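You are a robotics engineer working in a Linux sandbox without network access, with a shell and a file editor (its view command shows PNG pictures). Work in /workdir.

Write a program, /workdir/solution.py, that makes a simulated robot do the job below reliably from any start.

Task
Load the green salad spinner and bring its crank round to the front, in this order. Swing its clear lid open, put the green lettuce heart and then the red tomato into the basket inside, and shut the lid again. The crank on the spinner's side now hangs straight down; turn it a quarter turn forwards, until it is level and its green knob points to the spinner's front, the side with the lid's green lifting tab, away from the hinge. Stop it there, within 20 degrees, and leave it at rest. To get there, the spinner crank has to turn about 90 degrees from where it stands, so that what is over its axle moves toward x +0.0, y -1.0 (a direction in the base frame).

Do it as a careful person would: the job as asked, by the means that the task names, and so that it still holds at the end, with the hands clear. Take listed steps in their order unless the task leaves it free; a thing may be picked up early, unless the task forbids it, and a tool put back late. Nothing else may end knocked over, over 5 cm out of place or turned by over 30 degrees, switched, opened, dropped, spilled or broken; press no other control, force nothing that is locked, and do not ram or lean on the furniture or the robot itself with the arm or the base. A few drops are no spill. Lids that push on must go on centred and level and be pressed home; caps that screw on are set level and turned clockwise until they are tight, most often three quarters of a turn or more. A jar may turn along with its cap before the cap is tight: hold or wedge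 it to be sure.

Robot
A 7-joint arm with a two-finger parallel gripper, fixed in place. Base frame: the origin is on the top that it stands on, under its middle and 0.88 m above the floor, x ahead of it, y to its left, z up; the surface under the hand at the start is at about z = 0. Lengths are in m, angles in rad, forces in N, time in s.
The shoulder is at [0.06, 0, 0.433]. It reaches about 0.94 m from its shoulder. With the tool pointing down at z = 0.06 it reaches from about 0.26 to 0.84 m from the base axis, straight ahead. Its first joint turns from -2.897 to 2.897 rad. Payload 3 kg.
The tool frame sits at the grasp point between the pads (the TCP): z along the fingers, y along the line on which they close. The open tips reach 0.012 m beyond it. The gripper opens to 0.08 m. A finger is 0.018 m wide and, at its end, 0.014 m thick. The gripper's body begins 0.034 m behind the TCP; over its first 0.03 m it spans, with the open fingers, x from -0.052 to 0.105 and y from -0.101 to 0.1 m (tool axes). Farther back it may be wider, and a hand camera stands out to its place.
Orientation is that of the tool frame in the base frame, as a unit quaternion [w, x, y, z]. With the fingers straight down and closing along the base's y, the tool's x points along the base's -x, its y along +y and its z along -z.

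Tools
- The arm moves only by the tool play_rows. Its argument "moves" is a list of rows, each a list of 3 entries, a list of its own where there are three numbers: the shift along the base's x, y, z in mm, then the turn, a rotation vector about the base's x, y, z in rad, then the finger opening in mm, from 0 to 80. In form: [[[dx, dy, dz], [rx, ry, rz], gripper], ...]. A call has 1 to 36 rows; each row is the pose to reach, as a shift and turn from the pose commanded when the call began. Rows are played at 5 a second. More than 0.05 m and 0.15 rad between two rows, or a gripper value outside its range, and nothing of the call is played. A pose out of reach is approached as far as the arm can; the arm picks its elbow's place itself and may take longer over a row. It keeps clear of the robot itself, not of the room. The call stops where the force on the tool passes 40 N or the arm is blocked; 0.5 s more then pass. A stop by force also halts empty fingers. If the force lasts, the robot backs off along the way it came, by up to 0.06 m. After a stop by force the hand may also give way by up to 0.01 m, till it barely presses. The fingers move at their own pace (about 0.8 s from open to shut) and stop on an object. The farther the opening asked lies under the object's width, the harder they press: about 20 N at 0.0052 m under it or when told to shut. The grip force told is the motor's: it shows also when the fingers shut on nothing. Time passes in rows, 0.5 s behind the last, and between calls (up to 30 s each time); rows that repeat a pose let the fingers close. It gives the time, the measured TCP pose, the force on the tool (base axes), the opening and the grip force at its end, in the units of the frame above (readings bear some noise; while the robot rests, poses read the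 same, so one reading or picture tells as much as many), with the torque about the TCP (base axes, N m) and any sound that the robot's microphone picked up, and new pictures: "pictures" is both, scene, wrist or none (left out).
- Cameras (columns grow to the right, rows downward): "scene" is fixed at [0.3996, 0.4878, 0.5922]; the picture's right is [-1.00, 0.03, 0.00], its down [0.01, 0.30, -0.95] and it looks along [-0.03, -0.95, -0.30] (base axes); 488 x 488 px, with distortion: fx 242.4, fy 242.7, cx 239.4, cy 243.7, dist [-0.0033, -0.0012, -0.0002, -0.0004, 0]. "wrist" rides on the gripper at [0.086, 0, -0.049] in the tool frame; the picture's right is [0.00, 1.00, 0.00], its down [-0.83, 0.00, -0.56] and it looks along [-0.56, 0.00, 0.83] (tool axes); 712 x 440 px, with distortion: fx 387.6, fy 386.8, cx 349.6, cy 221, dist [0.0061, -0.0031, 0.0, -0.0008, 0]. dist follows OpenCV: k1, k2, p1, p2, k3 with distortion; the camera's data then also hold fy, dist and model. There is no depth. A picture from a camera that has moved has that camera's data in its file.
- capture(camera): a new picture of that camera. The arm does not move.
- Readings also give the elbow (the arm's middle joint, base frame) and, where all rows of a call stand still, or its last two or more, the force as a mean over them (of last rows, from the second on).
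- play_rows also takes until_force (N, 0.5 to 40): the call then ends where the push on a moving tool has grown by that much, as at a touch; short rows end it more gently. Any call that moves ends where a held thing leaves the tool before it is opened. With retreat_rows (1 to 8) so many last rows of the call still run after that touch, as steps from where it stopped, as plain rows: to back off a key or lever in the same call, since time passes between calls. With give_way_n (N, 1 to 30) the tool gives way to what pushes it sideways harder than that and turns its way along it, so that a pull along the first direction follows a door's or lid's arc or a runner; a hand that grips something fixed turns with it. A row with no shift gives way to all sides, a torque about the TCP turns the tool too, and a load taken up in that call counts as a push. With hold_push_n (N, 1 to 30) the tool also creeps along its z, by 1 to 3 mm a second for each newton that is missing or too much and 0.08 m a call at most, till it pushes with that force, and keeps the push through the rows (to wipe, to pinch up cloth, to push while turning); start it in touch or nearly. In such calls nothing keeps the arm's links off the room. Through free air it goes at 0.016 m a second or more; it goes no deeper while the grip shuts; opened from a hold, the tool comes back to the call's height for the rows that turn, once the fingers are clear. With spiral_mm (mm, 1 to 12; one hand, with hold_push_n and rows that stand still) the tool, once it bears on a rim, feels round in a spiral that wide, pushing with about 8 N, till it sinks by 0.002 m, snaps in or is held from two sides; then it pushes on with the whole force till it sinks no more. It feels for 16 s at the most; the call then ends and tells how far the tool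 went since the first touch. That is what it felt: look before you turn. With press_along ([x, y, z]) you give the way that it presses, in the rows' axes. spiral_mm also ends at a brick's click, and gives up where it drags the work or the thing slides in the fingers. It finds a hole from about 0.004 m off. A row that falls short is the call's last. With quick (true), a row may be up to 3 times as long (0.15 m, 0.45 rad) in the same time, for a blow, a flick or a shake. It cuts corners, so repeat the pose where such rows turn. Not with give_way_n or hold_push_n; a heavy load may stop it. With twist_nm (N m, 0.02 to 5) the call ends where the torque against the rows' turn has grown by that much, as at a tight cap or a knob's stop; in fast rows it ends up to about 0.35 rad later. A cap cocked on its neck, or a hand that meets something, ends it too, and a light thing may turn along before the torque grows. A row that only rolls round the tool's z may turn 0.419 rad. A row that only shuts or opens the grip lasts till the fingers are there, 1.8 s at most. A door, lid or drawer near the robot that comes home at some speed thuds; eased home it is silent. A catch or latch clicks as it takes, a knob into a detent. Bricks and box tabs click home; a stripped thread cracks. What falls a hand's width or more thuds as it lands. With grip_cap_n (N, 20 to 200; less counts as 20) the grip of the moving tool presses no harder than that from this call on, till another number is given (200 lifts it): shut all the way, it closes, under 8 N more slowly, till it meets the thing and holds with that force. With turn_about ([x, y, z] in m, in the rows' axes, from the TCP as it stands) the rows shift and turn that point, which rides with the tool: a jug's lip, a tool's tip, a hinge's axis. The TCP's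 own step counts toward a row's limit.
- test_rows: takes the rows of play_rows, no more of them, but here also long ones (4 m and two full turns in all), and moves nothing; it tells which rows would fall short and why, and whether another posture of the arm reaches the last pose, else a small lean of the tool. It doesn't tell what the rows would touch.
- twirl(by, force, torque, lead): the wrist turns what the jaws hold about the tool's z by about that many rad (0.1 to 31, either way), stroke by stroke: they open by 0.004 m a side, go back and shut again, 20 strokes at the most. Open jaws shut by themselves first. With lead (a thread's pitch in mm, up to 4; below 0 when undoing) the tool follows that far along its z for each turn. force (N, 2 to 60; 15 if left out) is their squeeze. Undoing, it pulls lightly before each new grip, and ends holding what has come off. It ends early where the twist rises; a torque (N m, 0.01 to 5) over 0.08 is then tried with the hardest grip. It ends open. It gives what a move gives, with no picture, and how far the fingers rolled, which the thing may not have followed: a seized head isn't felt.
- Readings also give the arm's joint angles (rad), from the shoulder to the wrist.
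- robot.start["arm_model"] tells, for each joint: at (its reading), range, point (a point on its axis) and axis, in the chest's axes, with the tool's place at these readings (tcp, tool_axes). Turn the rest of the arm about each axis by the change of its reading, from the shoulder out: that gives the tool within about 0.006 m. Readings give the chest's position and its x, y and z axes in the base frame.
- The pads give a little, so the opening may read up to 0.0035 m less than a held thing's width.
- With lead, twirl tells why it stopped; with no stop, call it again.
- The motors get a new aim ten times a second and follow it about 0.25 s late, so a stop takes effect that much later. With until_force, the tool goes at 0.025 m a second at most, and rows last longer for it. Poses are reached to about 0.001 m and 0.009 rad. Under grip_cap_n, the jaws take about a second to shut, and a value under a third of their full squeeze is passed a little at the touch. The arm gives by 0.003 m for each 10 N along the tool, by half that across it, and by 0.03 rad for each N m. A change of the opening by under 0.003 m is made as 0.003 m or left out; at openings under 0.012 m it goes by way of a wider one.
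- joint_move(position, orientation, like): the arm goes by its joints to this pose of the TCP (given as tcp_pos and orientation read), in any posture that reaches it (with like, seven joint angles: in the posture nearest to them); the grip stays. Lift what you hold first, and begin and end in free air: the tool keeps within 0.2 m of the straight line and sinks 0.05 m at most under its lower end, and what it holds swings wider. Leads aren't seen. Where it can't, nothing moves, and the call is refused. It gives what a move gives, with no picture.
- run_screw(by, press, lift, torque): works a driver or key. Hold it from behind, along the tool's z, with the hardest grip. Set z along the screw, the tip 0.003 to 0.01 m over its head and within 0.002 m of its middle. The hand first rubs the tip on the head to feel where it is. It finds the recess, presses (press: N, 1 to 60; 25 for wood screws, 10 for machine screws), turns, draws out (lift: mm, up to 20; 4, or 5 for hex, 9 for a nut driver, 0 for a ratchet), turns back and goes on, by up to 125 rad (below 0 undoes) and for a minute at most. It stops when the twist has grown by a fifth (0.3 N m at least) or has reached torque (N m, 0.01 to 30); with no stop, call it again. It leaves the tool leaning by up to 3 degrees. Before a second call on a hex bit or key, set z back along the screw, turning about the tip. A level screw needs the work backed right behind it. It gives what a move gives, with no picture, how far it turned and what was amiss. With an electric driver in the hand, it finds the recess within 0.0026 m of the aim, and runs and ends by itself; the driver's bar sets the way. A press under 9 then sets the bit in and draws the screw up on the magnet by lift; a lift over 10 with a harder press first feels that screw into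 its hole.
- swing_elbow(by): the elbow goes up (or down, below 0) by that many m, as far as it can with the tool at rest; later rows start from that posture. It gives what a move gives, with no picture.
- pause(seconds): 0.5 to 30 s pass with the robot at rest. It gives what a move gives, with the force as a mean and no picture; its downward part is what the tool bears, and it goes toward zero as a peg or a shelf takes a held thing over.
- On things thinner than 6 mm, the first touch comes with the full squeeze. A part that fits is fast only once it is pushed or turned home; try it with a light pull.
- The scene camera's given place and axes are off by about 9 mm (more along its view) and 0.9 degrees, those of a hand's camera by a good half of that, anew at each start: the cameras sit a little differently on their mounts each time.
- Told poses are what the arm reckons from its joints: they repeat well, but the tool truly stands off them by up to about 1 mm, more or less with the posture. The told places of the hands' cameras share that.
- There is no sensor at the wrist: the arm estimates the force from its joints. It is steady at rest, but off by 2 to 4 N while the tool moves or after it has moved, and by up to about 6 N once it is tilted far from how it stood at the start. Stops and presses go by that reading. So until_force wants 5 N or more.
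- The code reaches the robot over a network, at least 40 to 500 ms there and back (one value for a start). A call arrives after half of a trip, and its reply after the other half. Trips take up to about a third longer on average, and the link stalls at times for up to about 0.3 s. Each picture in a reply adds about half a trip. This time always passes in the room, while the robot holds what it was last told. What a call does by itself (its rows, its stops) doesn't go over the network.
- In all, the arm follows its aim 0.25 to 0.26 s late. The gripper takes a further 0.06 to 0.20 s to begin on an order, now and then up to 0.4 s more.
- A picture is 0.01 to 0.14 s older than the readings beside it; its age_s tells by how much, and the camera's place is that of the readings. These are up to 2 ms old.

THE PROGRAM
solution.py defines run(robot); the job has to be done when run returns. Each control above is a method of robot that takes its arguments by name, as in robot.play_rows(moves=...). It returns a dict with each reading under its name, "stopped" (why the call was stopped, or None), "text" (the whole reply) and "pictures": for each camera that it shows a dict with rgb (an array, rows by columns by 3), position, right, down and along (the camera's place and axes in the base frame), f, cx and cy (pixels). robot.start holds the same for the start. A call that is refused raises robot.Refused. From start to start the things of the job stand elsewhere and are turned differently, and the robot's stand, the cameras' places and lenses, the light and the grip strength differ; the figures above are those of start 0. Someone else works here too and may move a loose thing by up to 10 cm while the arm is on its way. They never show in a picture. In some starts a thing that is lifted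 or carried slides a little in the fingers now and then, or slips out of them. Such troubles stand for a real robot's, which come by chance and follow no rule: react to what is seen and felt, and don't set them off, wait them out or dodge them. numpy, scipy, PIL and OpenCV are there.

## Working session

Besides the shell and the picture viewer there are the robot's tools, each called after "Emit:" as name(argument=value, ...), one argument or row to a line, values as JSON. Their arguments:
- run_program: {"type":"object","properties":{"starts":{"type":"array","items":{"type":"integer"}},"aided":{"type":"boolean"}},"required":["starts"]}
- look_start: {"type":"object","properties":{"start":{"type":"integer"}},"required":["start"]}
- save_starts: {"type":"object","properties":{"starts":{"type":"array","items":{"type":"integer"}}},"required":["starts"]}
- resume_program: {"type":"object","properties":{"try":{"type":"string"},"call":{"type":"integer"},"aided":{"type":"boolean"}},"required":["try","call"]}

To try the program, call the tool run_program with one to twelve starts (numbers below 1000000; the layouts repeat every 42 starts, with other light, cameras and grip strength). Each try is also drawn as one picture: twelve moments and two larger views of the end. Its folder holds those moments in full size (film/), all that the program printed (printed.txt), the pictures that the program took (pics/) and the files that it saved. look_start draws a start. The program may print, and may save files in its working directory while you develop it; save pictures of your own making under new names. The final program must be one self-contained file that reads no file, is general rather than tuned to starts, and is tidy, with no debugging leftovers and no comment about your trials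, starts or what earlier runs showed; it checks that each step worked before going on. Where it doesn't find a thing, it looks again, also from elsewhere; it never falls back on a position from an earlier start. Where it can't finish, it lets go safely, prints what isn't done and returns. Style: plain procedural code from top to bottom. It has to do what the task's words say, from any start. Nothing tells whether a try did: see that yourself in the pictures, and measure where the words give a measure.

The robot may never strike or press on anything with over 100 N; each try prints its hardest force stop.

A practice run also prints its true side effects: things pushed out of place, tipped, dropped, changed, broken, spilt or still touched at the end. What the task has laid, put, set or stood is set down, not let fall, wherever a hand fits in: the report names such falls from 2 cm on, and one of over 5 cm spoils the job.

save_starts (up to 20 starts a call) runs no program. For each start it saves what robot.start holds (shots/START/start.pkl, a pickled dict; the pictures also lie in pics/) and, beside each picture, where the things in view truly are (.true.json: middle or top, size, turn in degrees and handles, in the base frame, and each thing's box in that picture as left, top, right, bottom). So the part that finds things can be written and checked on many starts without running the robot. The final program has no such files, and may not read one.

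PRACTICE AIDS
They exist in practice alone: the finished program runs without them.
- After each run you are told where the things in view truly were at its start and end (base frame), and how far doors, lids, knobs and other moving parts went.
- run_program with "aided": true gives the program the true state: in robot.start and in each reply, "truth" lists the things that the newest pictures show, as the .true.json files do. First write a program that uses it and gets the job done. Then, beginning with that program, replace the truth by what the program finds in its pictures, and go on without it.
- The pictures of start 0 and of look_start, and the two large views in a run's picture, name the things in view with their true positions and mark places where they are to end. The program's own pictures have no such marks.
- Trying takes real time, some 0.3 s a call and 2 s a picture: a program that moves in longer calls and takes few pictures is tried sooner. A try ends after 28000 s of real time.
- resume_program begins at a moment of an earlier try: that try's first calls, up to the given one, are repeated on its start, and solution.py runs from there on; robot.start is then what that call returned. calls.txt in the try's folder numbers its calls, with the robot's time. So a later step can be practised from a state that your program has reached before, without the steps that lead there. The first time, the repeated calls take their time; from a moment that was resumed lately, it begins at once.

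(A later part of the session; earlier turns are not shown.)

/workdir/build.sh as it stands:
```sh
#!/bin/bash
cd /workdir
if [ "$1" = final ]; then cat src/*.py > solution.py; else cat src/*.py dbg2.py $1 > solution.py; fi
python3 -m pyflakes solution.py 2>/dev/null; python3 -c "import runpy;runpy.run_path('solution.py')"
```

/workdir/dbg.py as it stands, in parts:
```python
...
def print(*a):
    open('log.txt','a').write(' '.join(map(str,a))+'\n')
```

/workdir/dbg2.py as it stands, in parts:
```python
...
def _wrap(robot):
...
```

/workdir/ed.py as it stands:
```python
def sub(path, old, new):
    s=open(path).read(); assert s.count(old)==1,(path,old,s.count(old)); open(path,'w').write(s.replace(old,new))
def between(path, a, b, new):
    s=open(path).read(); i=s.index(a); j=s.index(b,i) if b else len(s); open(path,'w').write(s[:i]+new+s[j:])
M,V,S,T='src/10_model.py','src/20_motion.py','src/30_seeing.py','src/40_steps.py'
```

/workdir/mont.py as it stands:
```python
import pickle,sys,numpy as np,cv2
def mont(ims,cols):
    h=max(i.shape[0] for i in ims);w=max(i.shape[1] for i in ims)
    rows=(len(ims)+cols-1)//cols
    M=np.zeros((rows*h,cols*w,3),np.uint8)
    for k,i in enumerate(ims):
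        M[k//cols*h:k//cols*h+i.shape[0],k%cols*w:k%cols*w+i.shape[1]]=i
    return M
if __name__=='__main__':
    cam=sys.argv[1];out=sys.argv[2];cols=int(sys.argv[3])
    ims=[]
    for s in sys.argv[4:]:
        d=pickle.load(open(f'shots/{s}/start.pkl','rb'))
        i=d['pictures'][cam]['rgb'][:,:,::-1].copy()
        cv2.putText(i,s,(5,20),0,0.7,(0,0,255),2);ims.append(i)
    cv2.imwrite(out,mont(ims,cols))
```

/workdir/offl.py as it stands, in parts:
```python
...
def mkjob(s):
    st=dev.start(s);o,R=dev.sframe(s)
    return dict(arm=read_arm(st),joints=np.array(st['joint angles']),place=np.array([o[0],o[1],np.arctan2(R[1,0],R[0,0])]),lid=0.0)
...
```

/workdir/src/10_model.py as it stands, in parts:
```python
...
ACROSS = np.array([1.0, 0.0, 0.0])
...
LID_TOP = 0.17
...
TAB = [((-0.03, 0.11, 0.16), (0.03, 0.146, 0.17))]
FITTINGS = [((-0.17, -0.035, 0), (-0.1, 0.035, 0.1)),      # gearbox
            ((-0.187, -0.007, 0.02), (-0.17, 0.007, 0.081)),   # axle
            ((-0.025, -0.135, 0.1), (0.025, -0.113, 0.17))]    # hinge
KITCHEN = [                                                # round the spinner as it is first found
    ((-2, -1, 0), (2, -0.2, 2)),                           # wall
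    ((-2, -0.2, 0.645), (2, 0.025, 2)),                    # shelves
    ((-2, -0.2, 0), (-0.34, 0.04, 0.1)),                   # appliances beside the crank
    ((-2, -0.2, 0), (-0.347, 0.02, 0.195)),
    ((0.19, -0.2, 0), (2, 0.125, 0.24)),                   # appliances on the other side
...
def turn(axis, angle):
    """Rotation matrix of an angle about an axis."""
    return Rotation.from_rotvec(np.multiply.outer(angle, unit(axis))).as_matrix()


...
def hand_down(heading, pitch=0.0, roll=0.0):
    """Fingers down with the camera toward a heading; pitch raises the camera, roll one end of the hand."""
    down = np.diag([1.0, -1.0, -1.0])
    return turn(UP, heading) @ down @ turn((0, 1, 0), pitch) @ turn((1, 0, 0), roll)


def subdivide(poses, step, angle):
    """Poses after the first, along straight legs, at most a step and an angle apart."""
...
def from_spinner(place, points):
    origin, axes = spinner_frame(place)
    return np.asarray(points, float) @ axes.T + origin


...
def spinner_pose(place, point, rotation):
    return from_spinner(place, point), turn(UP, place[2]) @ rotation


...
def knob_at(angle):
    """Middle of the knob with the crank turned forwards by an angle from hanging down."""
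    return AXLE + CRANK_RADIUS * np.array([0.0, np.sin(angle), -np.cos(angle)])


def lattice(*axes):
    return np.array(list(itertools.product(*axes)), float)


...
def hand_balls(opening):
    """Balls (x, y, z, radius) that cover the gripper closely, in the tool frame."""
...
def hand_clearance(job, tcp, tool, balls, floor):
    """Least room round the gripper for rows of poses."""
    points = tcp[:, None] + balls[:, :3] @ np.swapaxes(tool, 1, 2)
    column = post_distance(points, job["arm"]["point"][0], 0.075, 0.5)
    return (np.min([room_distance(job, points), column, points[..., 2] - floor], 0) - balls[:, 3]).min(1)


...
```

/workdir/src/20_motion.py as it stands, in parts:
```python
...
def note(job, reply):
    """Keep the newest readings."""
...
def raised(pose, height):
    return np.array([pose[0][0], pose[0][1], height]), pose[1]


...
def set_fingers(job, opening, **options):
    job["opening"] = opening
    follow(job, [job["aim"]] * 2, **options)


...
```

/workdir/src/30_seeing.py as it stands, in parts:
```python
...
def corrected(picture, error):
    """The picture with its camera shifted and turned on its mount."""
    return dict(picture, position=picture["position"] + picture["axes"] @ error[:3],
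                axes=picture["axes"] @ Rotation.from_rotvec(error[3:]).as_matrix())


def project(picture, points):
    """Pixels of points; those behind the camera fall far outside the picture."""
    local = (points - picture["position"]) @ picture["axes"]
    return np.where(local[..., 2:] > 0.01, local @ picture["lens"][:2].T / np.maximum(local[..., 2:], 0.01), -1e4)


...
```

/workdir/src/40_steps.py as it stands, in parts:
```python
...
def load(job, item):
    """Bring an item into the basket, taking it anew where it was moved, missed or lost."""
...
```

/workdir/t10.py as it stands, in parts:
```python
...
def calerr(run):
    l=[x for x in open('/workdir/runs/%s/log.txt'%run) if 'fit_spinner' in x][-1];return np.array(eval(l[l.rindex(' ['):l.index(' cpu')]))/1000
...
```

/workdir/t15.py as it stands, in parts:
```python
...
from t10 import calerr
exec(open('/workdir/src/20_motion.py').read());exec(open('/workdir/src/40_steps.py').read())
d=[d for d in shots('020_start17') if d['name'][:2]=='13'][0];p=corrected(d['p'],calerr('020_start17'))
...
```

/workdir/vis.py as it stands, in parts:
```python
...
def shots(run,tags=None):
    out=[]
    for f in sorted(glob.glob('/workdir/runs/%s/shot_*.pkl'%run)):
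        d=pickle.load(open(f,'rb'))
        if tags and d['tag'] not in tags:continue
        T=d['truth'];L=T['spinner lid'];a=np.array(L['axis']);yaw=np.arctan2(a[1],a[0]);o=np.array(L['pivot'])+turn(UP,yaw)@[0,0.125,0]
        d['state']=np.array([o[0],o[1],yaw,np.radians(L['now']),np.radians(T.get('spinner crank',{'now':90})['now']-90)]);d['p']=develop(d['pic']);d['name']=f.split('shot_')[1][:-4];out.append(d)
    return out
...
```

```bash
cd /workdir
cat > lg.sh <<'EOF'
#!/bin/bash
# lg.sh RUN pattern before after
grep -B${3:-0} -A${4:-0} -E "$2" /workdir/runs/$1/log.txt | grep -vE "plan_route|fit_spinner|capture" | sed -E 's/ cpu .*//; s/play_ //; s/est \[[^]]*\] //; s/: the force on the tool//' | cut -c1-${W:-200}
EOF
chmod +x lg.sh; echo == 6; ./lg.sh 022_start6 "STOP" 3 1 | head -40; echo == 39;  W=130 ./lg.sh 022_start39 "work_handle|STOP|measure False|REFUSED|survey"
```

```text
== 6
#125 t 249.5 p [0.2763, -0.3581, 0.3366] q [-1.0, -0.34, -0.04, 2.8, -1.65, 0.38, -1.09] F [0.6, -1.8, 0.4] gap 0.0799 0.1 rows 1  
#126 t 252.5 p [0.2749, -0.3896, 0.3052] q [-1.01, -0.16, -0.08, 2.7, -1.87, 0.37, -0.89] F [0.6, -1.2, -0.7] gap 0.0799 0.1 rows 12  
#127 t 254.1 p [0.2762, -0.3896, 0.3054] q [-1.0, -0.16, -0.08, 2.69, -1.87, 0.37, -0.89] F [2.5, 2.7, 0.9] gap 0.06 41.0 rows 2  
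#128 t 261.3 p [0.2766, -0.3484, 0.1667] q [-0.91, 0.22, -0.02, 2.67, -2.28, 0.61, -0.26] F [0.9, 0.4, -1.0] gap 0.06 40.9 rows 32 STOP stopped in row 32 passed its limit at 40 N (the readings  {'stop
#129 t 262.7 p [0.2767, -0.3483, 0.1667] q [-0.91, 0.22, -0.02, 2.67, -2.28, 0.61, -0.26] F [-0.6, 0.1, -0.8] gap 0.0799 0.2 rows 2  {'stops so far': '1, the hardest at 40 N'}
--
#139 joint t 279.3 p [0.0589, -0.4814, 0.2501] q [-0.32, 0.26, -1.17, 2.54, 1.43, 0.39, -2.78] F [0.9, -0.2, -0.8] gap 0.0799 0.1 dlike 0.03  {'stops so far': '1, the hardest at 40 N'}
#140 t 280.7 p [0.0588, -0.4814, 0.2501] q [-0.32, 0.26, -1.17, 2.54, 1.43, 0.39, -2.78] F [0.8, -0.2, -0.8] gap 0.049 0.1 rows 2  {'stops so far': '1, the hardest at 40 N'}
#141 t 282.3 p [0.0586, -0.4815, 0.1391] q [-0.58, 0.66, -0.88, 2.41, 1.94, 0.6, -3.12] F [1.2, -1.5, 0.0] gap 0.049 0.0 rows 5  {'stops so far': '1, the hardest at 40 N'}
#142 t 288.0 p [0.0581, -0.4815, 0.0467] q [-0.68, 0.94, -0.74, 2.28, 2.19, 0.71, -3.24] F [1.2, 1.0, 0.3] gap 0.049 0.1 rows 26 STOP stopped in row 25 changed by as much as was asked; the co {'stops 
#143 t 290.0 p [0.0587, -0.4811, 0.2485] q [-0.31, 0.28, -1.18, 2.54, 1.44, 0.4, -2.79] F [1.7, -0.7, -0.6] gap 0.049 0.2 rows 7  {'stops so far': '1, the hardest at 40 N'}
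--
#153 joint t 309.4 p [0.0596, -0.4814, 0.2499] q [-0.32, 0.26, -1.17, 2.54, 1.43, 0.39, -2.79] F [-0.2, -1.7, -1.0] gap 0.0799 0.1 dlike 0.03  {'stops so far': '1, the hardest at 40 N'}
#154 t 310.8 p [0.0596, -0.4814, 0.2499] q [-0.32, 0.26, -1.16, 2.54, 1.43, 0.39, -2.78] F [-0.2, -1.6, -1.1] gap 0.049 0.0 rows 2  {'stops so far': '1, the hardest at 40 N'}
#155 t 312.4 p [0.0583, -0.4818, 0.1396] q [-0.58, 0.66, -0.88, 2.41, 1.94, 0.6, -3.13] F [1.6, -1.1, -2.8] gap 0.049 0.0 rows 5  {'stops so far': '1, the hardest at 40 N'}
#156 t 318.1 p [0.059, -0.4813, 0.0459] q [-0.68, 0.94, -0.74, 2.28, 2.19, 0.71, -3.24] F [-0.6, -1.2, 0.6] gap 0.049 0.1 rows 26 STOP stopped in row 25 changed by as much as was asked; the co {'stops
#157 t 320.1 p [0.0593, -0.4817, 0.2477] q [-0.31, 0.28, -1.18, 2.53, 1.44, 0.41, -2.79] F [1.2, 0.1, -1.1] gap 0.049 0.0 rows 7  {'stops so far': '1, the hardest at 40 N'}
--
#167 joint t 340.0 p [0.0601, -0.4809, 0.2498] q [-0.32, 0.26, -1.16, 2.54, 1.43, 0.38, -2.79] F [0.0, 0.0, 0.0] gap 0.0799 0.0 dlike 0.04  {'stops so far': '1, the hardest at 40 N'}
#168 t 341.4 p [0.06, -0.4809, 0.2498] q [-0.32, 0.26, -1.16, 2.54, 1.43, 0.38, -2.79] F [0.0, -0.1, 0.0] gap 0.049 0.1 rows 2  {'stops so far': '1, the hardest at 40 N'}
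#169 t 343.0 p [0.0593, -0.4816, 0.1395] q [-0.58, 0.66, -0.88, 2.41, 1.94, 0.6, -3.13] F [1.2, -1.1, 0.1] gap 0.049 0.1 rows 5  {'stops so far': '1, the hardest at 40 N'}
#170 t 348.6 p [0.0595, -0.4812, 0.0457] q [-0.68, 0.94, -0.74, 2.28, 2.2, 0.71, -3.24] F [-0.5, -0.1, -0.6] gap 0.049 0.1 rows 26 STOP stopped in row 26 passed its limit at 40 N (the readings  {'stop
#171 t 350.6 p [0.0593, -0.4807, 0.2477] q [-0.31, 0.28, -1.17, 2.54, 1.45, 0.4, -2.8] F [0.5, -0.2, 1.6] gap 0.049 0.1 rows 7  {'stops so far': '2, the hardest at 40 N'}
== 39
>> survey dict lid -0.5 crank 1.3 ERR 5.6 2.5 yaw -0.4 lid -0.5 crank 1.3
--
>> work_handle [0.436, -0.11, 0.306] lid 0.2 crank 0.5 ERR 0.9 -1.4 yaw 0.4 lid -32.5 crank 0.5
--
>> work_handle [0.515, -0.189, 0.401] lid 32.6 crank -0.6 ERR -2.8 1.9 yaw 0.1 lid -32.2 crank -0.5
--
>> work_handle [0.618, -0.293, 0.423] lid 64.5 crank -0.8 ERR 1.4 -2.3 yaw 0.0 lid -32.8 crank -0.7
--
#67 t 140.5 p [0.5441, -0.1784, 0.1784] q [-0.09, 0.38, -0.18, 2.37, 1.22, 0.25, -0.1] F [-0.2, 1.2, -0.3] gap 0.0419 0.0 rows 16 
--
#90 t 187.5 p [0.4837, -0.2071, 0.0994] q [-0.1, 0.57, -0.27, 2.29, -0.27, 0.52, 0.86] F [0.8, 0.0, -2.0] gap 0.0541 12.6 rows 23 
--
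>> work_handle [0.517, -0.19, 0.402] lid 96.6 crank -0.8 ERR 2.2 -2.3 yaw 0.1 lid 31.7 crank -1.2
--
>> work_handle [0.441, -0.111, 0.306] lid 64.8 crank -0.6 ERR 0.5 -1.9 yaw -0.4 lid 32.7 crank -1.3
--
#125 t 268.6 p [0.4401, -0.1083, 0.3043] q [-1.55, -0.49, 1.23, 2.57, -2.46, -0.25, -0.08] F [3.4, 1.4, -1.4] gap 0.0601 36.9 rows
--
>> work_handle [0.44, -0.108, 0.304] lid 32.2 crank 0.6 ERR -0.3 -1.9 yaw -0.4 lid 0.2 crank -0.3
--
#135 t 285.2 p [0.4407, -0.1073, 0.3045] q [-1.54, -0.48, 1.23, 2.56, -2.47, -0.25, -0.08] F [5.3, 3.0, -1.1] gap 0.0601 36.9 rows
--
>> work_handle [0.441, -0.107, 0.304] lid 32.0 crank 2.4 ERR -1.2 -1.9 yaw -1.0 lid 0.0 crank 1.4
--
#145 t 302.7 p [0.4411, -0.1068, 0.3044] q [-1.53, -0.46, 1.23, 2.55, -2.55, -0.24, -0.0] F [4.5, 0.6, -2.6] gap 0.0601 36.4 rows 
--
>> work_handle [0.441, -0.107, 0.304] lid 32.1 crank 1.7 ERR 0.3 -0.9 yaw -0.4 lid 0.1 crank 0.7
--
#155 t 320.2 p [0.4416, -0.1065, 0.3047] q [-1.52, -0.45, 1.2, 2.57, -2.46, -0.23, -0.12] F [3.9, 3.0, -1.2] gap 0.0601 36.8 rows 
--
>> work_handle [0.442, -0.106, 0.305] lid 32.0 crank 2.0 ERR 0.3 -2.0 yaw -0.7 lid -0.1 crank 0.9
--
#166 t 348.3 p [0.4113, -0.0781, 0.1679] q [-0.2, 0.18, -0.16, 2.69, -2.01, 0.12, -0.77] F [-1.0, 0.3, -0.2] gap 0.0601 37.0 rows 
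--
>> work_handle [0.411, -0.078, 0.168] lid 32.3 crank 1.5 ERR 1.1 -0.9 yaw 0.3 lid 32.3 crank 0.4
--
>> work_handle [0.346, -0.307, 0.048] lid 0.0 crank 0.1 ERR 1.1 1.2 yaw -0.0 lid 0.0 crank -46.2
--
>> work_handle [0.336, -0.299, 0.077] lid 0.0 crank 46.5 ERR 2.0 1.3 yaw 0.2 lid 0.0 crank -39.0
```

```bash
cd /workdir && sed -i 's/| grep -vE "plan_route|fit_spinner|capture"/| grep -vE "plan_route|fit_spinner|capture|^--"/; s/s\/: the force on the tool\/\//s\/: the force on the tool\/\/; s\/\\{.stop.*\/\//' lg.sh; echo == 39; ./lg.sh 022_start39 "^#(67|90|12[3-5]) " 1 0;  echo == 6; ./lg.sh 022_start6 "work_handle|measure_crank" | tail -14 | cut -c1-120; ./lg.sh 022_start6 "^#18[0-9] |^#19[0-9] " | grep -v joint | head -12; echo == 4; ./lg.sh 022_start4 "work_handle" 5 0 | tail -12 | cut -c1-160; for r in runs/022_* runs/020_start{1,9,10,27}; do echo $r $(grep -h -o "stopped in row [0-9]*: the force on the tool [cp]" $r/log.txt | awk '{print $4 $NF}'); done
```

```text
== 39
#66 t 138.3 p [0.544, -0.1789, 0.2201] q [-0.02, 0.26, -0.27, 2.43, 1.02, 0.28, 0.08] F [0.7, 0.6, -2.6] gap 0.0436 6.4 rows 3  
#67 t 140.5 p [0.5441, -0.1784, 0.1784] q [-0.09, 0.38, -0.18, 2.37, 1.22, 0.25, -0.1] F [-0.2, 1.2, -0.3] gap 0.0419 0.0 rows 16 STOP stopped in row 9: the held thing left the tool; the commanded pos
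#89 t 182.3 p [0.4839, -0.2063, 0.1403] q [-0.09, 0.46, -0.28, 2.33, -0.28, 0.6, 0.86] F [0.9, -0.4, -1.5] gap 0.0541 12.5 rows 16  
#90 t 187.5 p [0.4837, -0.2071, 0.0994] q [-0.1, 0.57, -0.27, 2.29, -0.27, 0.52, 0.86] F [0.8, 0.0, -2.0] gap 0.0541 12.6 rows 23 STOP stopped in row 23 changed by as much as was asked; the co 
#122 t 262.5 p [0.4217, -0.0908, 0.3423] q [-1.36, -0.6, 1.06, 2.57, -2.56, -0.38, 0.06] F [-0.4, 1.0, -1.5] gap 0.0799 0.0 rows 1  
#123 t 265.5 p [0.4403, -0.1085, 0.3054] q [-1.56, -0.5, 1.24, 2.56, -2.46, -0.26, -0.07] F [0.4, 2.1, -1.6] gap 0.0799 0.0 rows 12  
#124 t 267.4 p [0.4401, -0.1082, 0.3053] q [-1.55, -0.49, 1.23, 2.56, -2.46, -0.26, -0.07] F [5.3, 1.1, -2.4] gap 0.0601 37.2 rows 2  
#125 t 268.6 p [0.4401, -0.1083, 0.3043] q [-1.55, -0.49, 1.23, 2.57, -2.46, -0.25, -0.08] F [3.4, 1.4, -1.4] gap 0.0601 36.9 rows 32 STOP stopped in row 2 changed by as much as was asked; the com 
== 6
>> work_handle [0.277, -0.499, 0.402] lid 96.7 crank -0.4 ERR -1.6 0.0 yaw 0.5 lid 32.1 crank -0.2
>> work_handle [0.277, -0.391, 0.306] lid 64.0 crank -0.4 ERR -0.8 -2.0 yaw -0.3 lid 31.7 crank -0.2
>> work_handle [0.277, -0.348, 0.167] lid 32.2 crank -0.6 ERR -1.2 -2.0 yaw -0.3 lid 32.2 crank -0.5
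>> measure_crank True lid 0.1 crank -0.4 ERR -0.7 -0.7 yaw -0.1 lid 0.1 crank -0.3
>> work_handle [0.059, -0.481, 0.036] lid 0.1 crank -0.4 ERR -0.7 -0.7 yaw -0.1 lid 0.1 crank -0.3
>> measure_crank True lid 0.1 crank -0.4 ERR -0.2 -0.7 yaw -0.1 lid 0.1 crank -0.3
>> work_handle [0.059, -0.482, 0.036] lid 0.1 crank -0.4 ERR -0.2 -0.7 yaw -0.1 lid 0.1 crank -0.3
>> measure_crank True lid 0.1 crank -0.2 ERR 0.3 -0.5 yaw -0.1 lid 0.1 crank -0.1
>> work_handle [0.06, -0.481, 0.036] lid 0.1 crank -0.2 ERR 0.3 -0.5 yaw -0.1 lid 0.1 crank -0.1
>> measure_crank True lid 0.1 crank -0.1 ERR -0.0 -0.5 yaw 0.0 lid 0.1 crank 0.0
>> work_handle [0.059, -0.452, 0.048] lid 0.1 crank -0.1 ERR -0.3 -0.4 yaw 0.6 lid 0.1 crank -45.0
>> measure_crank True lid 0.1 crank 46.2 ERR -1.3 0.7 yaw 0.6 lid 0.1 crank 1.3
>> work_handle [0.059, -0.438, 0.077] lid 0.1 crank 46.2 ERR -0.3 0.7 yaw 0.6 lid 0.1 crank -41.9
>> measure_crank True lid 0.1 crank 89.4 ERR -0.1 0.5 yaw 0.1 lid 0.1 crank 1.3
#182 t 371.6 p [0.0593, -0.4812, 0.2497] q [-0.32, 0.26, -1.16, 2.54, 1.43, 0.39, -2.79] F [2.2, -2.1, 0.7] gap 0.049 0.0 rows 2  
#183 t 373.2 p [0.0589, -0.481, 0.139] q [-0.58, 0.66, -0.88, 2.42, 1.94, 0.6, -3.13] F [-1.0, 0.3, 0.6] gap 0.049 0.1 rows 5  
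#184 t 379.1 p [0.0595, -0.4813, 0.0362] q [-0.69, 0.97, -0.73, 2.27, 2.21, 0.71, -3.25] F [1.7, -1.6, 0.6] gap 0.049 0.2 rows 26  
#185 t 380.4 p [0.0594, -0.4812, 0.0358] q [-0.69, 0.97, -0.73, 2.27, 2.22, 0.72, -3.26] F [2.1, -0.7, 1.3] gap 0.0248 40.7 rows 2  
#186 t 383.5 p [0.0592, -0.4516, 0.0482] q [-0.77, 1.01, -0.8, 2.08, 1.09, 1.11, -2.3] F [2.7, -3.0, 1.2] gap 0.0248 41.4 rows 12  
#187 t 384.7 p [0.0592, -0.4516, 0.0481] q [-0.77, 1.01, -0.8, 2.08, 1.1, 1.11, -2.31] F [0.9, -3.2, -0.1] gap 0.0487 0.1 rows 2  
#188 t 386.6 p [0.0592, -0.4514, 0.2505] q [-0.45, 0.62, -1.25, 2.21, 0.74, 1.32, -2.12] F [0.2, -0.1, 1.3] gap 0.0487 0.0 rows 7  
#189 t 388.1 p [0.0591, -0.4515, 0.2502] q [-0.45, 0.62, -1.24, 2.21, 0.74, 1.32, -2.12] F [0.1, -0.4, 1.2] gap 0.0798 0.0 rows 2  
#198 t 403.5 p [0.0589, -0.4498, 0.25] q [-0.5, 0.06, -0.94, 2.66, 1.25, 0.16, -2.67] F [0.1, -1.2, 0.1] gap 0.0487 0.0 rows 2  
#199 t 405.1 p [0.0588, -0.4506, 0.1394] q [-0.64, 0.55, -0.78, 2.48, 1.99, 0.45, -3.22] F [1.1, 0.2, -1.5] gap 0.0487 0.2 rows 5  
== 4
#139 t 278.5 p [0.0595, -0.4786, 0.0365] q [-0.82, 0.88, -0.61, 2.26, 2.22, 0.61, -3.35] F [-0.3, -1.4, 2.6] gap 0.0489 0.2 rows 26  
#140 t 279.9 p [0.0594, -0.4788, 0.0362] q [-0.82, 0.89, -0.61, 2.26, 2.21, 0.61, -3.34] F [-1.8, -1.4, 1.7] gap 0.0246 43.9 rows 2  
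#141 t 282.9 p [0.0595, -0.4494, 0.0486] q [-0.86, 0.93, -0.71, 2.1, 1.01, 1.02, -2.26] F [1.4, -0.7, 2.0] gap 0.0246 43.3 rows 12  
#142 t 284.3 p [0.0601, -0.4486, 0.0487] q [-0.86, 0.93, -0.71, 2.1, 1.01, 1.02, -2.26] F [0.2, 0.0, -1.0] gap 0.0486 0.0 rows 2  
#143 t 286.3 p [0.0597, -0.4485, 0.2496] q [-0.56, 0.46, -1.11, 2.24, 0.61, 1.23, -2.02] F [-0.9, 0.0, -1.0] gap 0.0486 0.0 rows 7  
>> work_handle [0.06, -0.449, 0.049] lid 0.1 crank -0.5 ERR -0.6 -0.6 yaw -0.0 lid 0.1 crank -46.2
#156 t 313.9 p [0.0585, -0.4477, 0.0494] q [-0.39, 1.1, -0.88, 2.44, 2.56, 0.87, -3.31] F [-1.7, 1.4, 1.0] gap 0.0486 0.0 rows 23  
#157 t 315.3 p [0.0586, -0.4475, 0.0492] q [-0.39, 1.1, -0.88, 2.44, 2.56, 0.87, -3.31] F [-2.2, 2.7, 1.0] gap 0.0249 43.4 rows 2  
#158 t 318.5 p [0.0592, -0.4364, 0.0774] q [-0.52, 1.0, -0.97, 2.28, 1.34, 1.02, -2.46] F [-0.3, -0.1, -1.9] gap 0.0249 43.0 rows 12  
#159 t 319.9 p [0.0592, -0.4364, 0.0774] q [-0.52, 1.0, -0.97, 2.28, 1.34, 1.02, -2.46] F [0.0, 1.0, -0.6] gap 0.0489 0.1 rows 2  
#160 t 321.6 p [0.0594, -0.4356, 0.2506] q [-0.17, 0.75, -1.47, 2.39, 0.97, 1.2, -2.28] F [0.2, 0.5, 1.5] gap 0.0489 0.1 rows 6  
>> work_handle [0.059, -0.436, 0.077] lid 0.1 crank 47.0 ERR -1.0 0.1 yaw 0.2 lid 0.1 crank -41.1
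runs/022_start17 32:c
runs/022_start19 23:c 32:c
runs/022_start2 23:c 32:c
runs/022_start3 32:c
runs/022_start39 23:c 2:c 1:c 1:c 1:c 32:c
runs/022_start4 32:c
runs/022_start5 32:c
runs/022_start6 32:p 25:c 25:c 26:p
runs/020_start1 32:c
runs/020_start9 32:c
runs/020_start10 32:c
runs/020_start27 32:c
```

```bash
cd /workdir
./lg.sh 022_start39 "^#(5[7-9]|6[0-7]) " | sed -E 's/q \[[^]]*\] //' | cut -c1-110; python3 - <<'EOF'
import json,glob
seen=set()
for f in glob.glob('/workdir/shots/[0-9]/pics/*wrist.true.json'):
    for t in json.load(open(f))['things']:
        if 'mill' in t['name'] and t['name'] not in seen: seen.add(t['name']);print(f[9:17],{k:v for k,v in t.items() if k!='box'})
EOF
grep -n "capture" runs/022_start6/log.txt | sed -n '29,33p' | tr '\n' ' '; cat > t19.py <<'EOF'
from vis import *
from t10 import calerr
e=calerr('022_start6');ims=[]
for d in shots('022_start6',['wrist']):
    if int(d['name'][:2]) in(29,30):
        p=corrected(d['p'],e);im=p['rgb'][:,:,::-1].copy();im=cv2.convertScaleAbs(im,alpha=1.6);K=np.array([0.28,-0.48,0])
        for lo,hi in KITCHEN[2:4]:
            lo=np.maximum(lo,(-0.46,-0.1,0));c=lattice(*zip(lo,hi));px=np.int32(project(p,from_spinner(K,c)))
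            for i in range(8):
                for j in range(i):
                    if (c[i]!=c[j]).sum()==1:cv2.line(im,tuple(px[i].tolist()),tuple(px[j].tolist()),(255,255,0),1)
        ims.append(im)
cv2.imwrite('my/a.png',np.hstack(ims))
EOF
python3 t19.py
```

```text
#58 t 120.4 p [0.247, -0.0082, 0.0636] F [4.2, 0.8, -2.8] gap 0.0799 0.1 rows 3  
#60 t 124.8 p [0.2236, -0.0327, 0.0293] F [4.2, 0.1, -2.6] gap 0.0799 0.2 rows 18  
#61 t 126.3 p [0.2236, -0.0327, 0.0297] F [4.7, 0.3, -0.9] gap 0.0439 7.9 rows 2  
#62 t 128.5 p [0.2672, 0.0109, 0.0884] F [3.0, 0.6, -3.1] gap 0.0436 6.2 rows 8  
#63 t 130.7 p [0.2668, 0.0111, 0.2206] F [3.8, 0.5, -3.4] gap 0.0436 6.5 rows 8  
#64 joint t 135.7 p [0.4951, -0.0949, 0.3271] F [-1.1, -0.2, -0.6] gap 0.0436 7.0 dlike 0.05  
#65 joint t 137.1 p [0.5442, -0.1794, 0.2601] F [-0.7, -0.5, -1.2] gap 0.0436 6.2 dlike 0.09  
#66 t 138.3 p [0.544, -0.1789, 0.2201] F [0.7, 0.6, -2.6] gap 0.0436 6.4 rows 3  
#67 t 140.5 p [0.5441, -0.1784, 0.1784] F [-0.2, 1.2, -0.3] gap 0.0419 0.0 rows 16 STOP stopped in row 9: the 
230:#134 capture wrist shot 29 234:#136 capture wrist shot 30 254:#148 capture wrist shot 31 258:#150 capture wrist shot 32 278:#162 capture wrist shot 33 
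```

View /workdir/my/a.png

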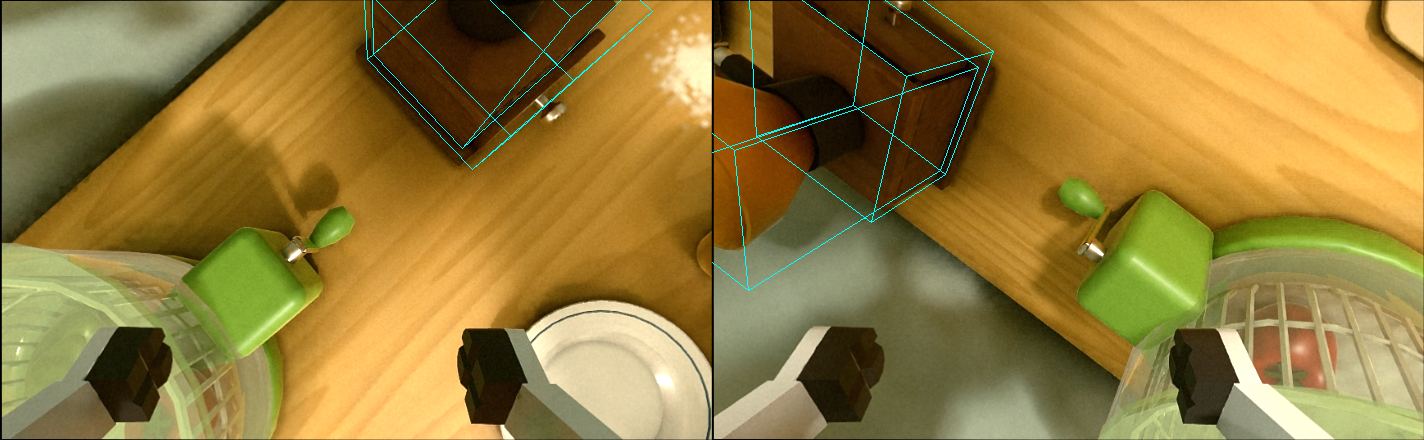

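```bash
cd /workdir && python3 - <<'EOF'
from ed import *
sub(M,'((-2, -0.2, 0), (-0.34, 0.04, 0.1)),                   # appliances beside the crank','((-2, -0.2, 0), (-0.337, 0.025, 0.085)),               # appliances beside the crank')
sub(M,'''FITTINGS = [((-0.17, -0.035, 0), (-0.1, 0.035, 0.1)),      # gearbox
''','''FITTINGS = [((-0.17, -0.035, 0), (-0.1, 0.035, 0.097)),    # gearbox
            ((-0.166, -0.032, 0), (-0.1, 0.032, 0.1005)),
''')
EOF
cat > t20.py <<'EOF'
from vis import *
exec(open('/workdir/src/20_motion.py').read());exec(open('/workdir/src/40_steps.py').read())
job=mkjob(0);job.update(kitchen=job['place'].copy(),rim=LID_TOP,lid=0,fruit=None);balls=hand_balls(0.049)
def stroke(job,end,hand,roll,inward,lift):
    arc=[spinner_pose(job["place"], knob_at(a) + (inward,0,lift), turn(ACROSS, roll + a - job["crank"]) @ hand) for a in np.linspace(job["crank"], end, 7)]
    return [raised(arc[0], 0.25), raised(arc[0], 0.14)] + arc + [raised(arc[-1], 0.25)]
for drift in(0,-0.008):
 job['place']=job['kitchen']+[drift,0,0]
 for c0,c1 in((0,45),(45,90)):
  job['crank']=np.radians(c0);R=[]
  for tilt,shift,skew,inw,lift in lattice((9,13,17,21,25,29),(-10,0,10,20),(0,-10,-20),(0,0.005,0.01),(0.004,0.007)):
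    P=stroke(job,np.radians(c1),hand_down(np.pi+np.radians(skew),-np.radians(tilt)),np.radians(shift+(c0-c1)/2),inw,lift);way=P[:1]+subdivide(P,0.005,0.1);T=list(map(np.array,zip(*way)))
    R.append((tilt,shift,skew,inw*1000,lift*1000,1000*hand_clearance(job,*T,balls,0).min()))
  R=np.array(R)
  for skew in(0,-10,-20):
    print(drift,c0,[r[np.argmax(r[:,5])].round().astype(int).tolist() for r in[R[(R[:,2]==skew)&(abs(R[:,3]-i)<0.1)&(abs(R[:,4]-l)<0.1)] for i,l in((0,4),(5,4),(10,4),(5,7),(10,7))]])
EOF
python3 t20.py; cat > /tmp/x.py <<'EOF'

def run(robot):
    robot=_wrap(robot);job=dict(robot=robot,opening=OPEN0);note(job,robot.start);job['aim']=job['pose']
    for k in range(2):
        set_fingers(job,job['opening']-0.0031);_b.print(job['opening'],job['gap'],job['reply']['finger_force'],job['reply']['stopped'])
        set_fingers(job,job['opening']);_b.print(job['opening'],job['gap'],job['reply']['finger_force'])
OPEN0=0.0415
EOF
./build.sh /tmp/x.py; sed -n '60,64p' runs/022_start39/calls.txt | cut -c1-150
```

```text
0 0 [[13, -10, 0, 0, 4, 4], [21, -10, 0, 5, 4, 6], [25, -10, 0, 10, 4, 6], [21, -10, 0, 5, 7, 6], [25, -10, 0, 10, 7, 6]]
0 0 [[13, -10, -10, 0, 4, 5], [21, 0, -10, 5, 4, 7], [29, 10, -10, 10, 4, 11], [21, -10, -10, 5, 7, 7], [29, 0, -10, 10, 7, 11]]
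0 0 [[21, 0, -20, 0, 4, 11], [29, 10, -20, 5, 4, 12], [29, 20, -20, 10, 4, 10], [29, 10, -20, 5, 7, 12], [29, 20, -20, 10, 7, 11]]
0 45 [[13, -10, 0, 0, 4, 13], [13, -10, 0, 5, 4, 12], [9, -10, 0, 10, 4, 7], [13, -10, 0, 5, 7, 12], [9, -10, 0, 10, 7, 7]]
0 45 [[17, -10, -10, 0, 4, 19], [21, -10, -10, 5, 4, 17], [17, -10, -10, 10, 4, 12], [17, -10, -10, 5, 7, 17], [17, -10, -10, 10, 7, 12]]
0 45 [[21, 0, -20, 0, 4, 22], [25, 0, -20, 5, 4, 20], [21, -10, -20, 10, 4, 17], [21, -10, -20, 5, 7, 21], [21, -10, -20, 10, 7, 17]]
-0.008 0 [[9, -10, 0, 0, 4, -1], [13, 0, 0, 5, 4, 1], [21, -10, 0, 10, 4, 3], [13, 0, 0, 5, 7, 1], [21, -10, 0, 10, 7, 3]]
-0.008 0 [[9, 0, -10, 0, 4, 1], [17, -10, -10, 5, 4, 1], [25, 0, -10, 10, 4, 3], [17, -10, -10, 5, 7, 1], [21, 20, -10, 10, 7, 3]]
-0.008 0 [[17, -10, -20, 0, 4, 7], [21, 0, -20, 5, 4, 7], [29, 10, -20, 10, 4, 9], [21, 10, -20, 5, 7, 7], [29, 10, -20, 10, 7, 9]]
-0.008 45 [[9, -10, 0, 0, 4, 11], [13, -10, 0, 5, 4, 11], [9, -10, 0, 10, 4, 7], [13, -10, 0, 5, 7, 11], [9, -10, 0, 10, 7, 7]]
-0.008 45 [[17, -10, -10, 0, 4, 18], [21, -10, -10, 5, 4, 16], [17, -10, -10, 10, 4, 12], [17, -10, -10, 5, 7, 17], [17, -10, -10, 10, 7, 12]]
-0.008 45 [[17, -10, -20, 0, 4, 19], [21, 0, -20, 5, 4, 19], [21, -10, -20, 10, 4, 17], [21, 0, -20, 5, 7, 19], [21, -10, -20, 10, 7, 17]]
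60 124.8 s play_rows
61 126.3 s play_rows
62 128.5 s play_rows
63 130.7 s play_rows
64 135.7 s joint_move
```

Emit:
resume_program(
  try="022_start39",
  call=63,
)

```text
start 39: the program ran to its end; ended at 135 s after 4 calls; force stops 0; side effects: none; picture: runs/023_start39/film.png
truly, at the start (base frame, m): spinner lid middle [0.5, -0.175, 0.168], turned to -0.0 degrees (shut 0.0, open 100.0); lettuce heart middle [0.221, -0.033, 0.024], turned -130.0 degrees; spinner basket inside top [0.502, -0.177, 0.049], turned 135.0 degrees; tomato middle [0.263, 0.252, 0.024], turned 152.0 degrees; spinner crank middle [0.361, -0.318, 0.042], turned to 90.0 degrees (shut 0.0, open 360.0); waffle mix box middle [0.672, -0.064, 0.78], turned -136.0 degrees; baking powder can middle [0.578, -0.17, 0.725], turned -138.0 degrees; corn starch box middle [0.781, 0.044, 0.75], turned -138.0 degrees; cocoa can middle [0.506, -0.251, 0.74], turned -134.0 degrees
truly, at the end (base frame, m): spinner lid middle [0.607, -0.281, 0.292], turned to 97.3 degrees (shut 0.0, open 100.0); lettuce heart middle [0.2, 0.031, 0.014], turned -103.0 degrees; tomato middle [0.263, 0.252, 0.024], turned 152.0 degrees; orange half middle [0.32, -0.016, 0.024], turned -135.0 degrees; orange half middle [0.349, 0.069, 0.024], turned -135.0 degrees; chopping board middle [0.331, 0.023, 0.004], turned -135.0 degrees; orange half middle [0.433, 0.097, 0.024], turned -135.0 degrees; side plate middle [0.127, -0.198, 0.011], turned -135.0 degrees; spinner basket middle [0.506, -0.178, 0.085], turned to 449.5 degrees (shut 0.0, open 360.0); salad spinner middle [0.494, -0.204, 0.085], turned -135.0 degrees; juice glass middle [0.491, 0.23, 0.043], turned -135.0 degrees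; baking bench third drawer middle [0.17, 0.015, -0.135], slid to 0.0 (shut 0.0, open 0.36); juice glass middle [0.573, 0.177, 0.043], turned -135.0 degrees
truly, parts that move: spinner lid turns from 0 (shut) to 100 (open) degrees: -0 at the start, -0 to 97.3 on the way, 97.3 at the end; spinner crank turns from 0 (shut) to 360 (open) degrees: 90 at the start, 89.9 to 90 on the way, 89.9 at the end; citrus press lever turns from -75 (shut) to 6 (open) degrees: -74.9 at the start, -74.9 to -74.9 on the way, -74.9 at the end; spinner basket turns from 0 (shut) to 360 (open) degrees: 450 at the start, 449.5 to 450 on the way, 449.5 at the end; coffee mill drawer slides from 0 (shut) to 85 (open) mm: 0 at the start, 0 to 0 on the way, 0 at the end; baking bench third drawer slides from 0 (shut) to 360 (open) mm: 0 at the start, 0 to 0 on the way, 0 at the end; baking bench second drawer slides from 0 (shut) to 360 (open) mm: 0 at the start, 0 to 0 on the way, 0 at the end
0.038400000000000004 0.0376 0.0 stopped in row 1: the held thing left the tool; the commanded pose is now the measured one
0.038400000000000004 0.0376 0.1
0.035300000000000005 0.0347 0.1 None
0.035300000000000005 0.0347 0.0
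```

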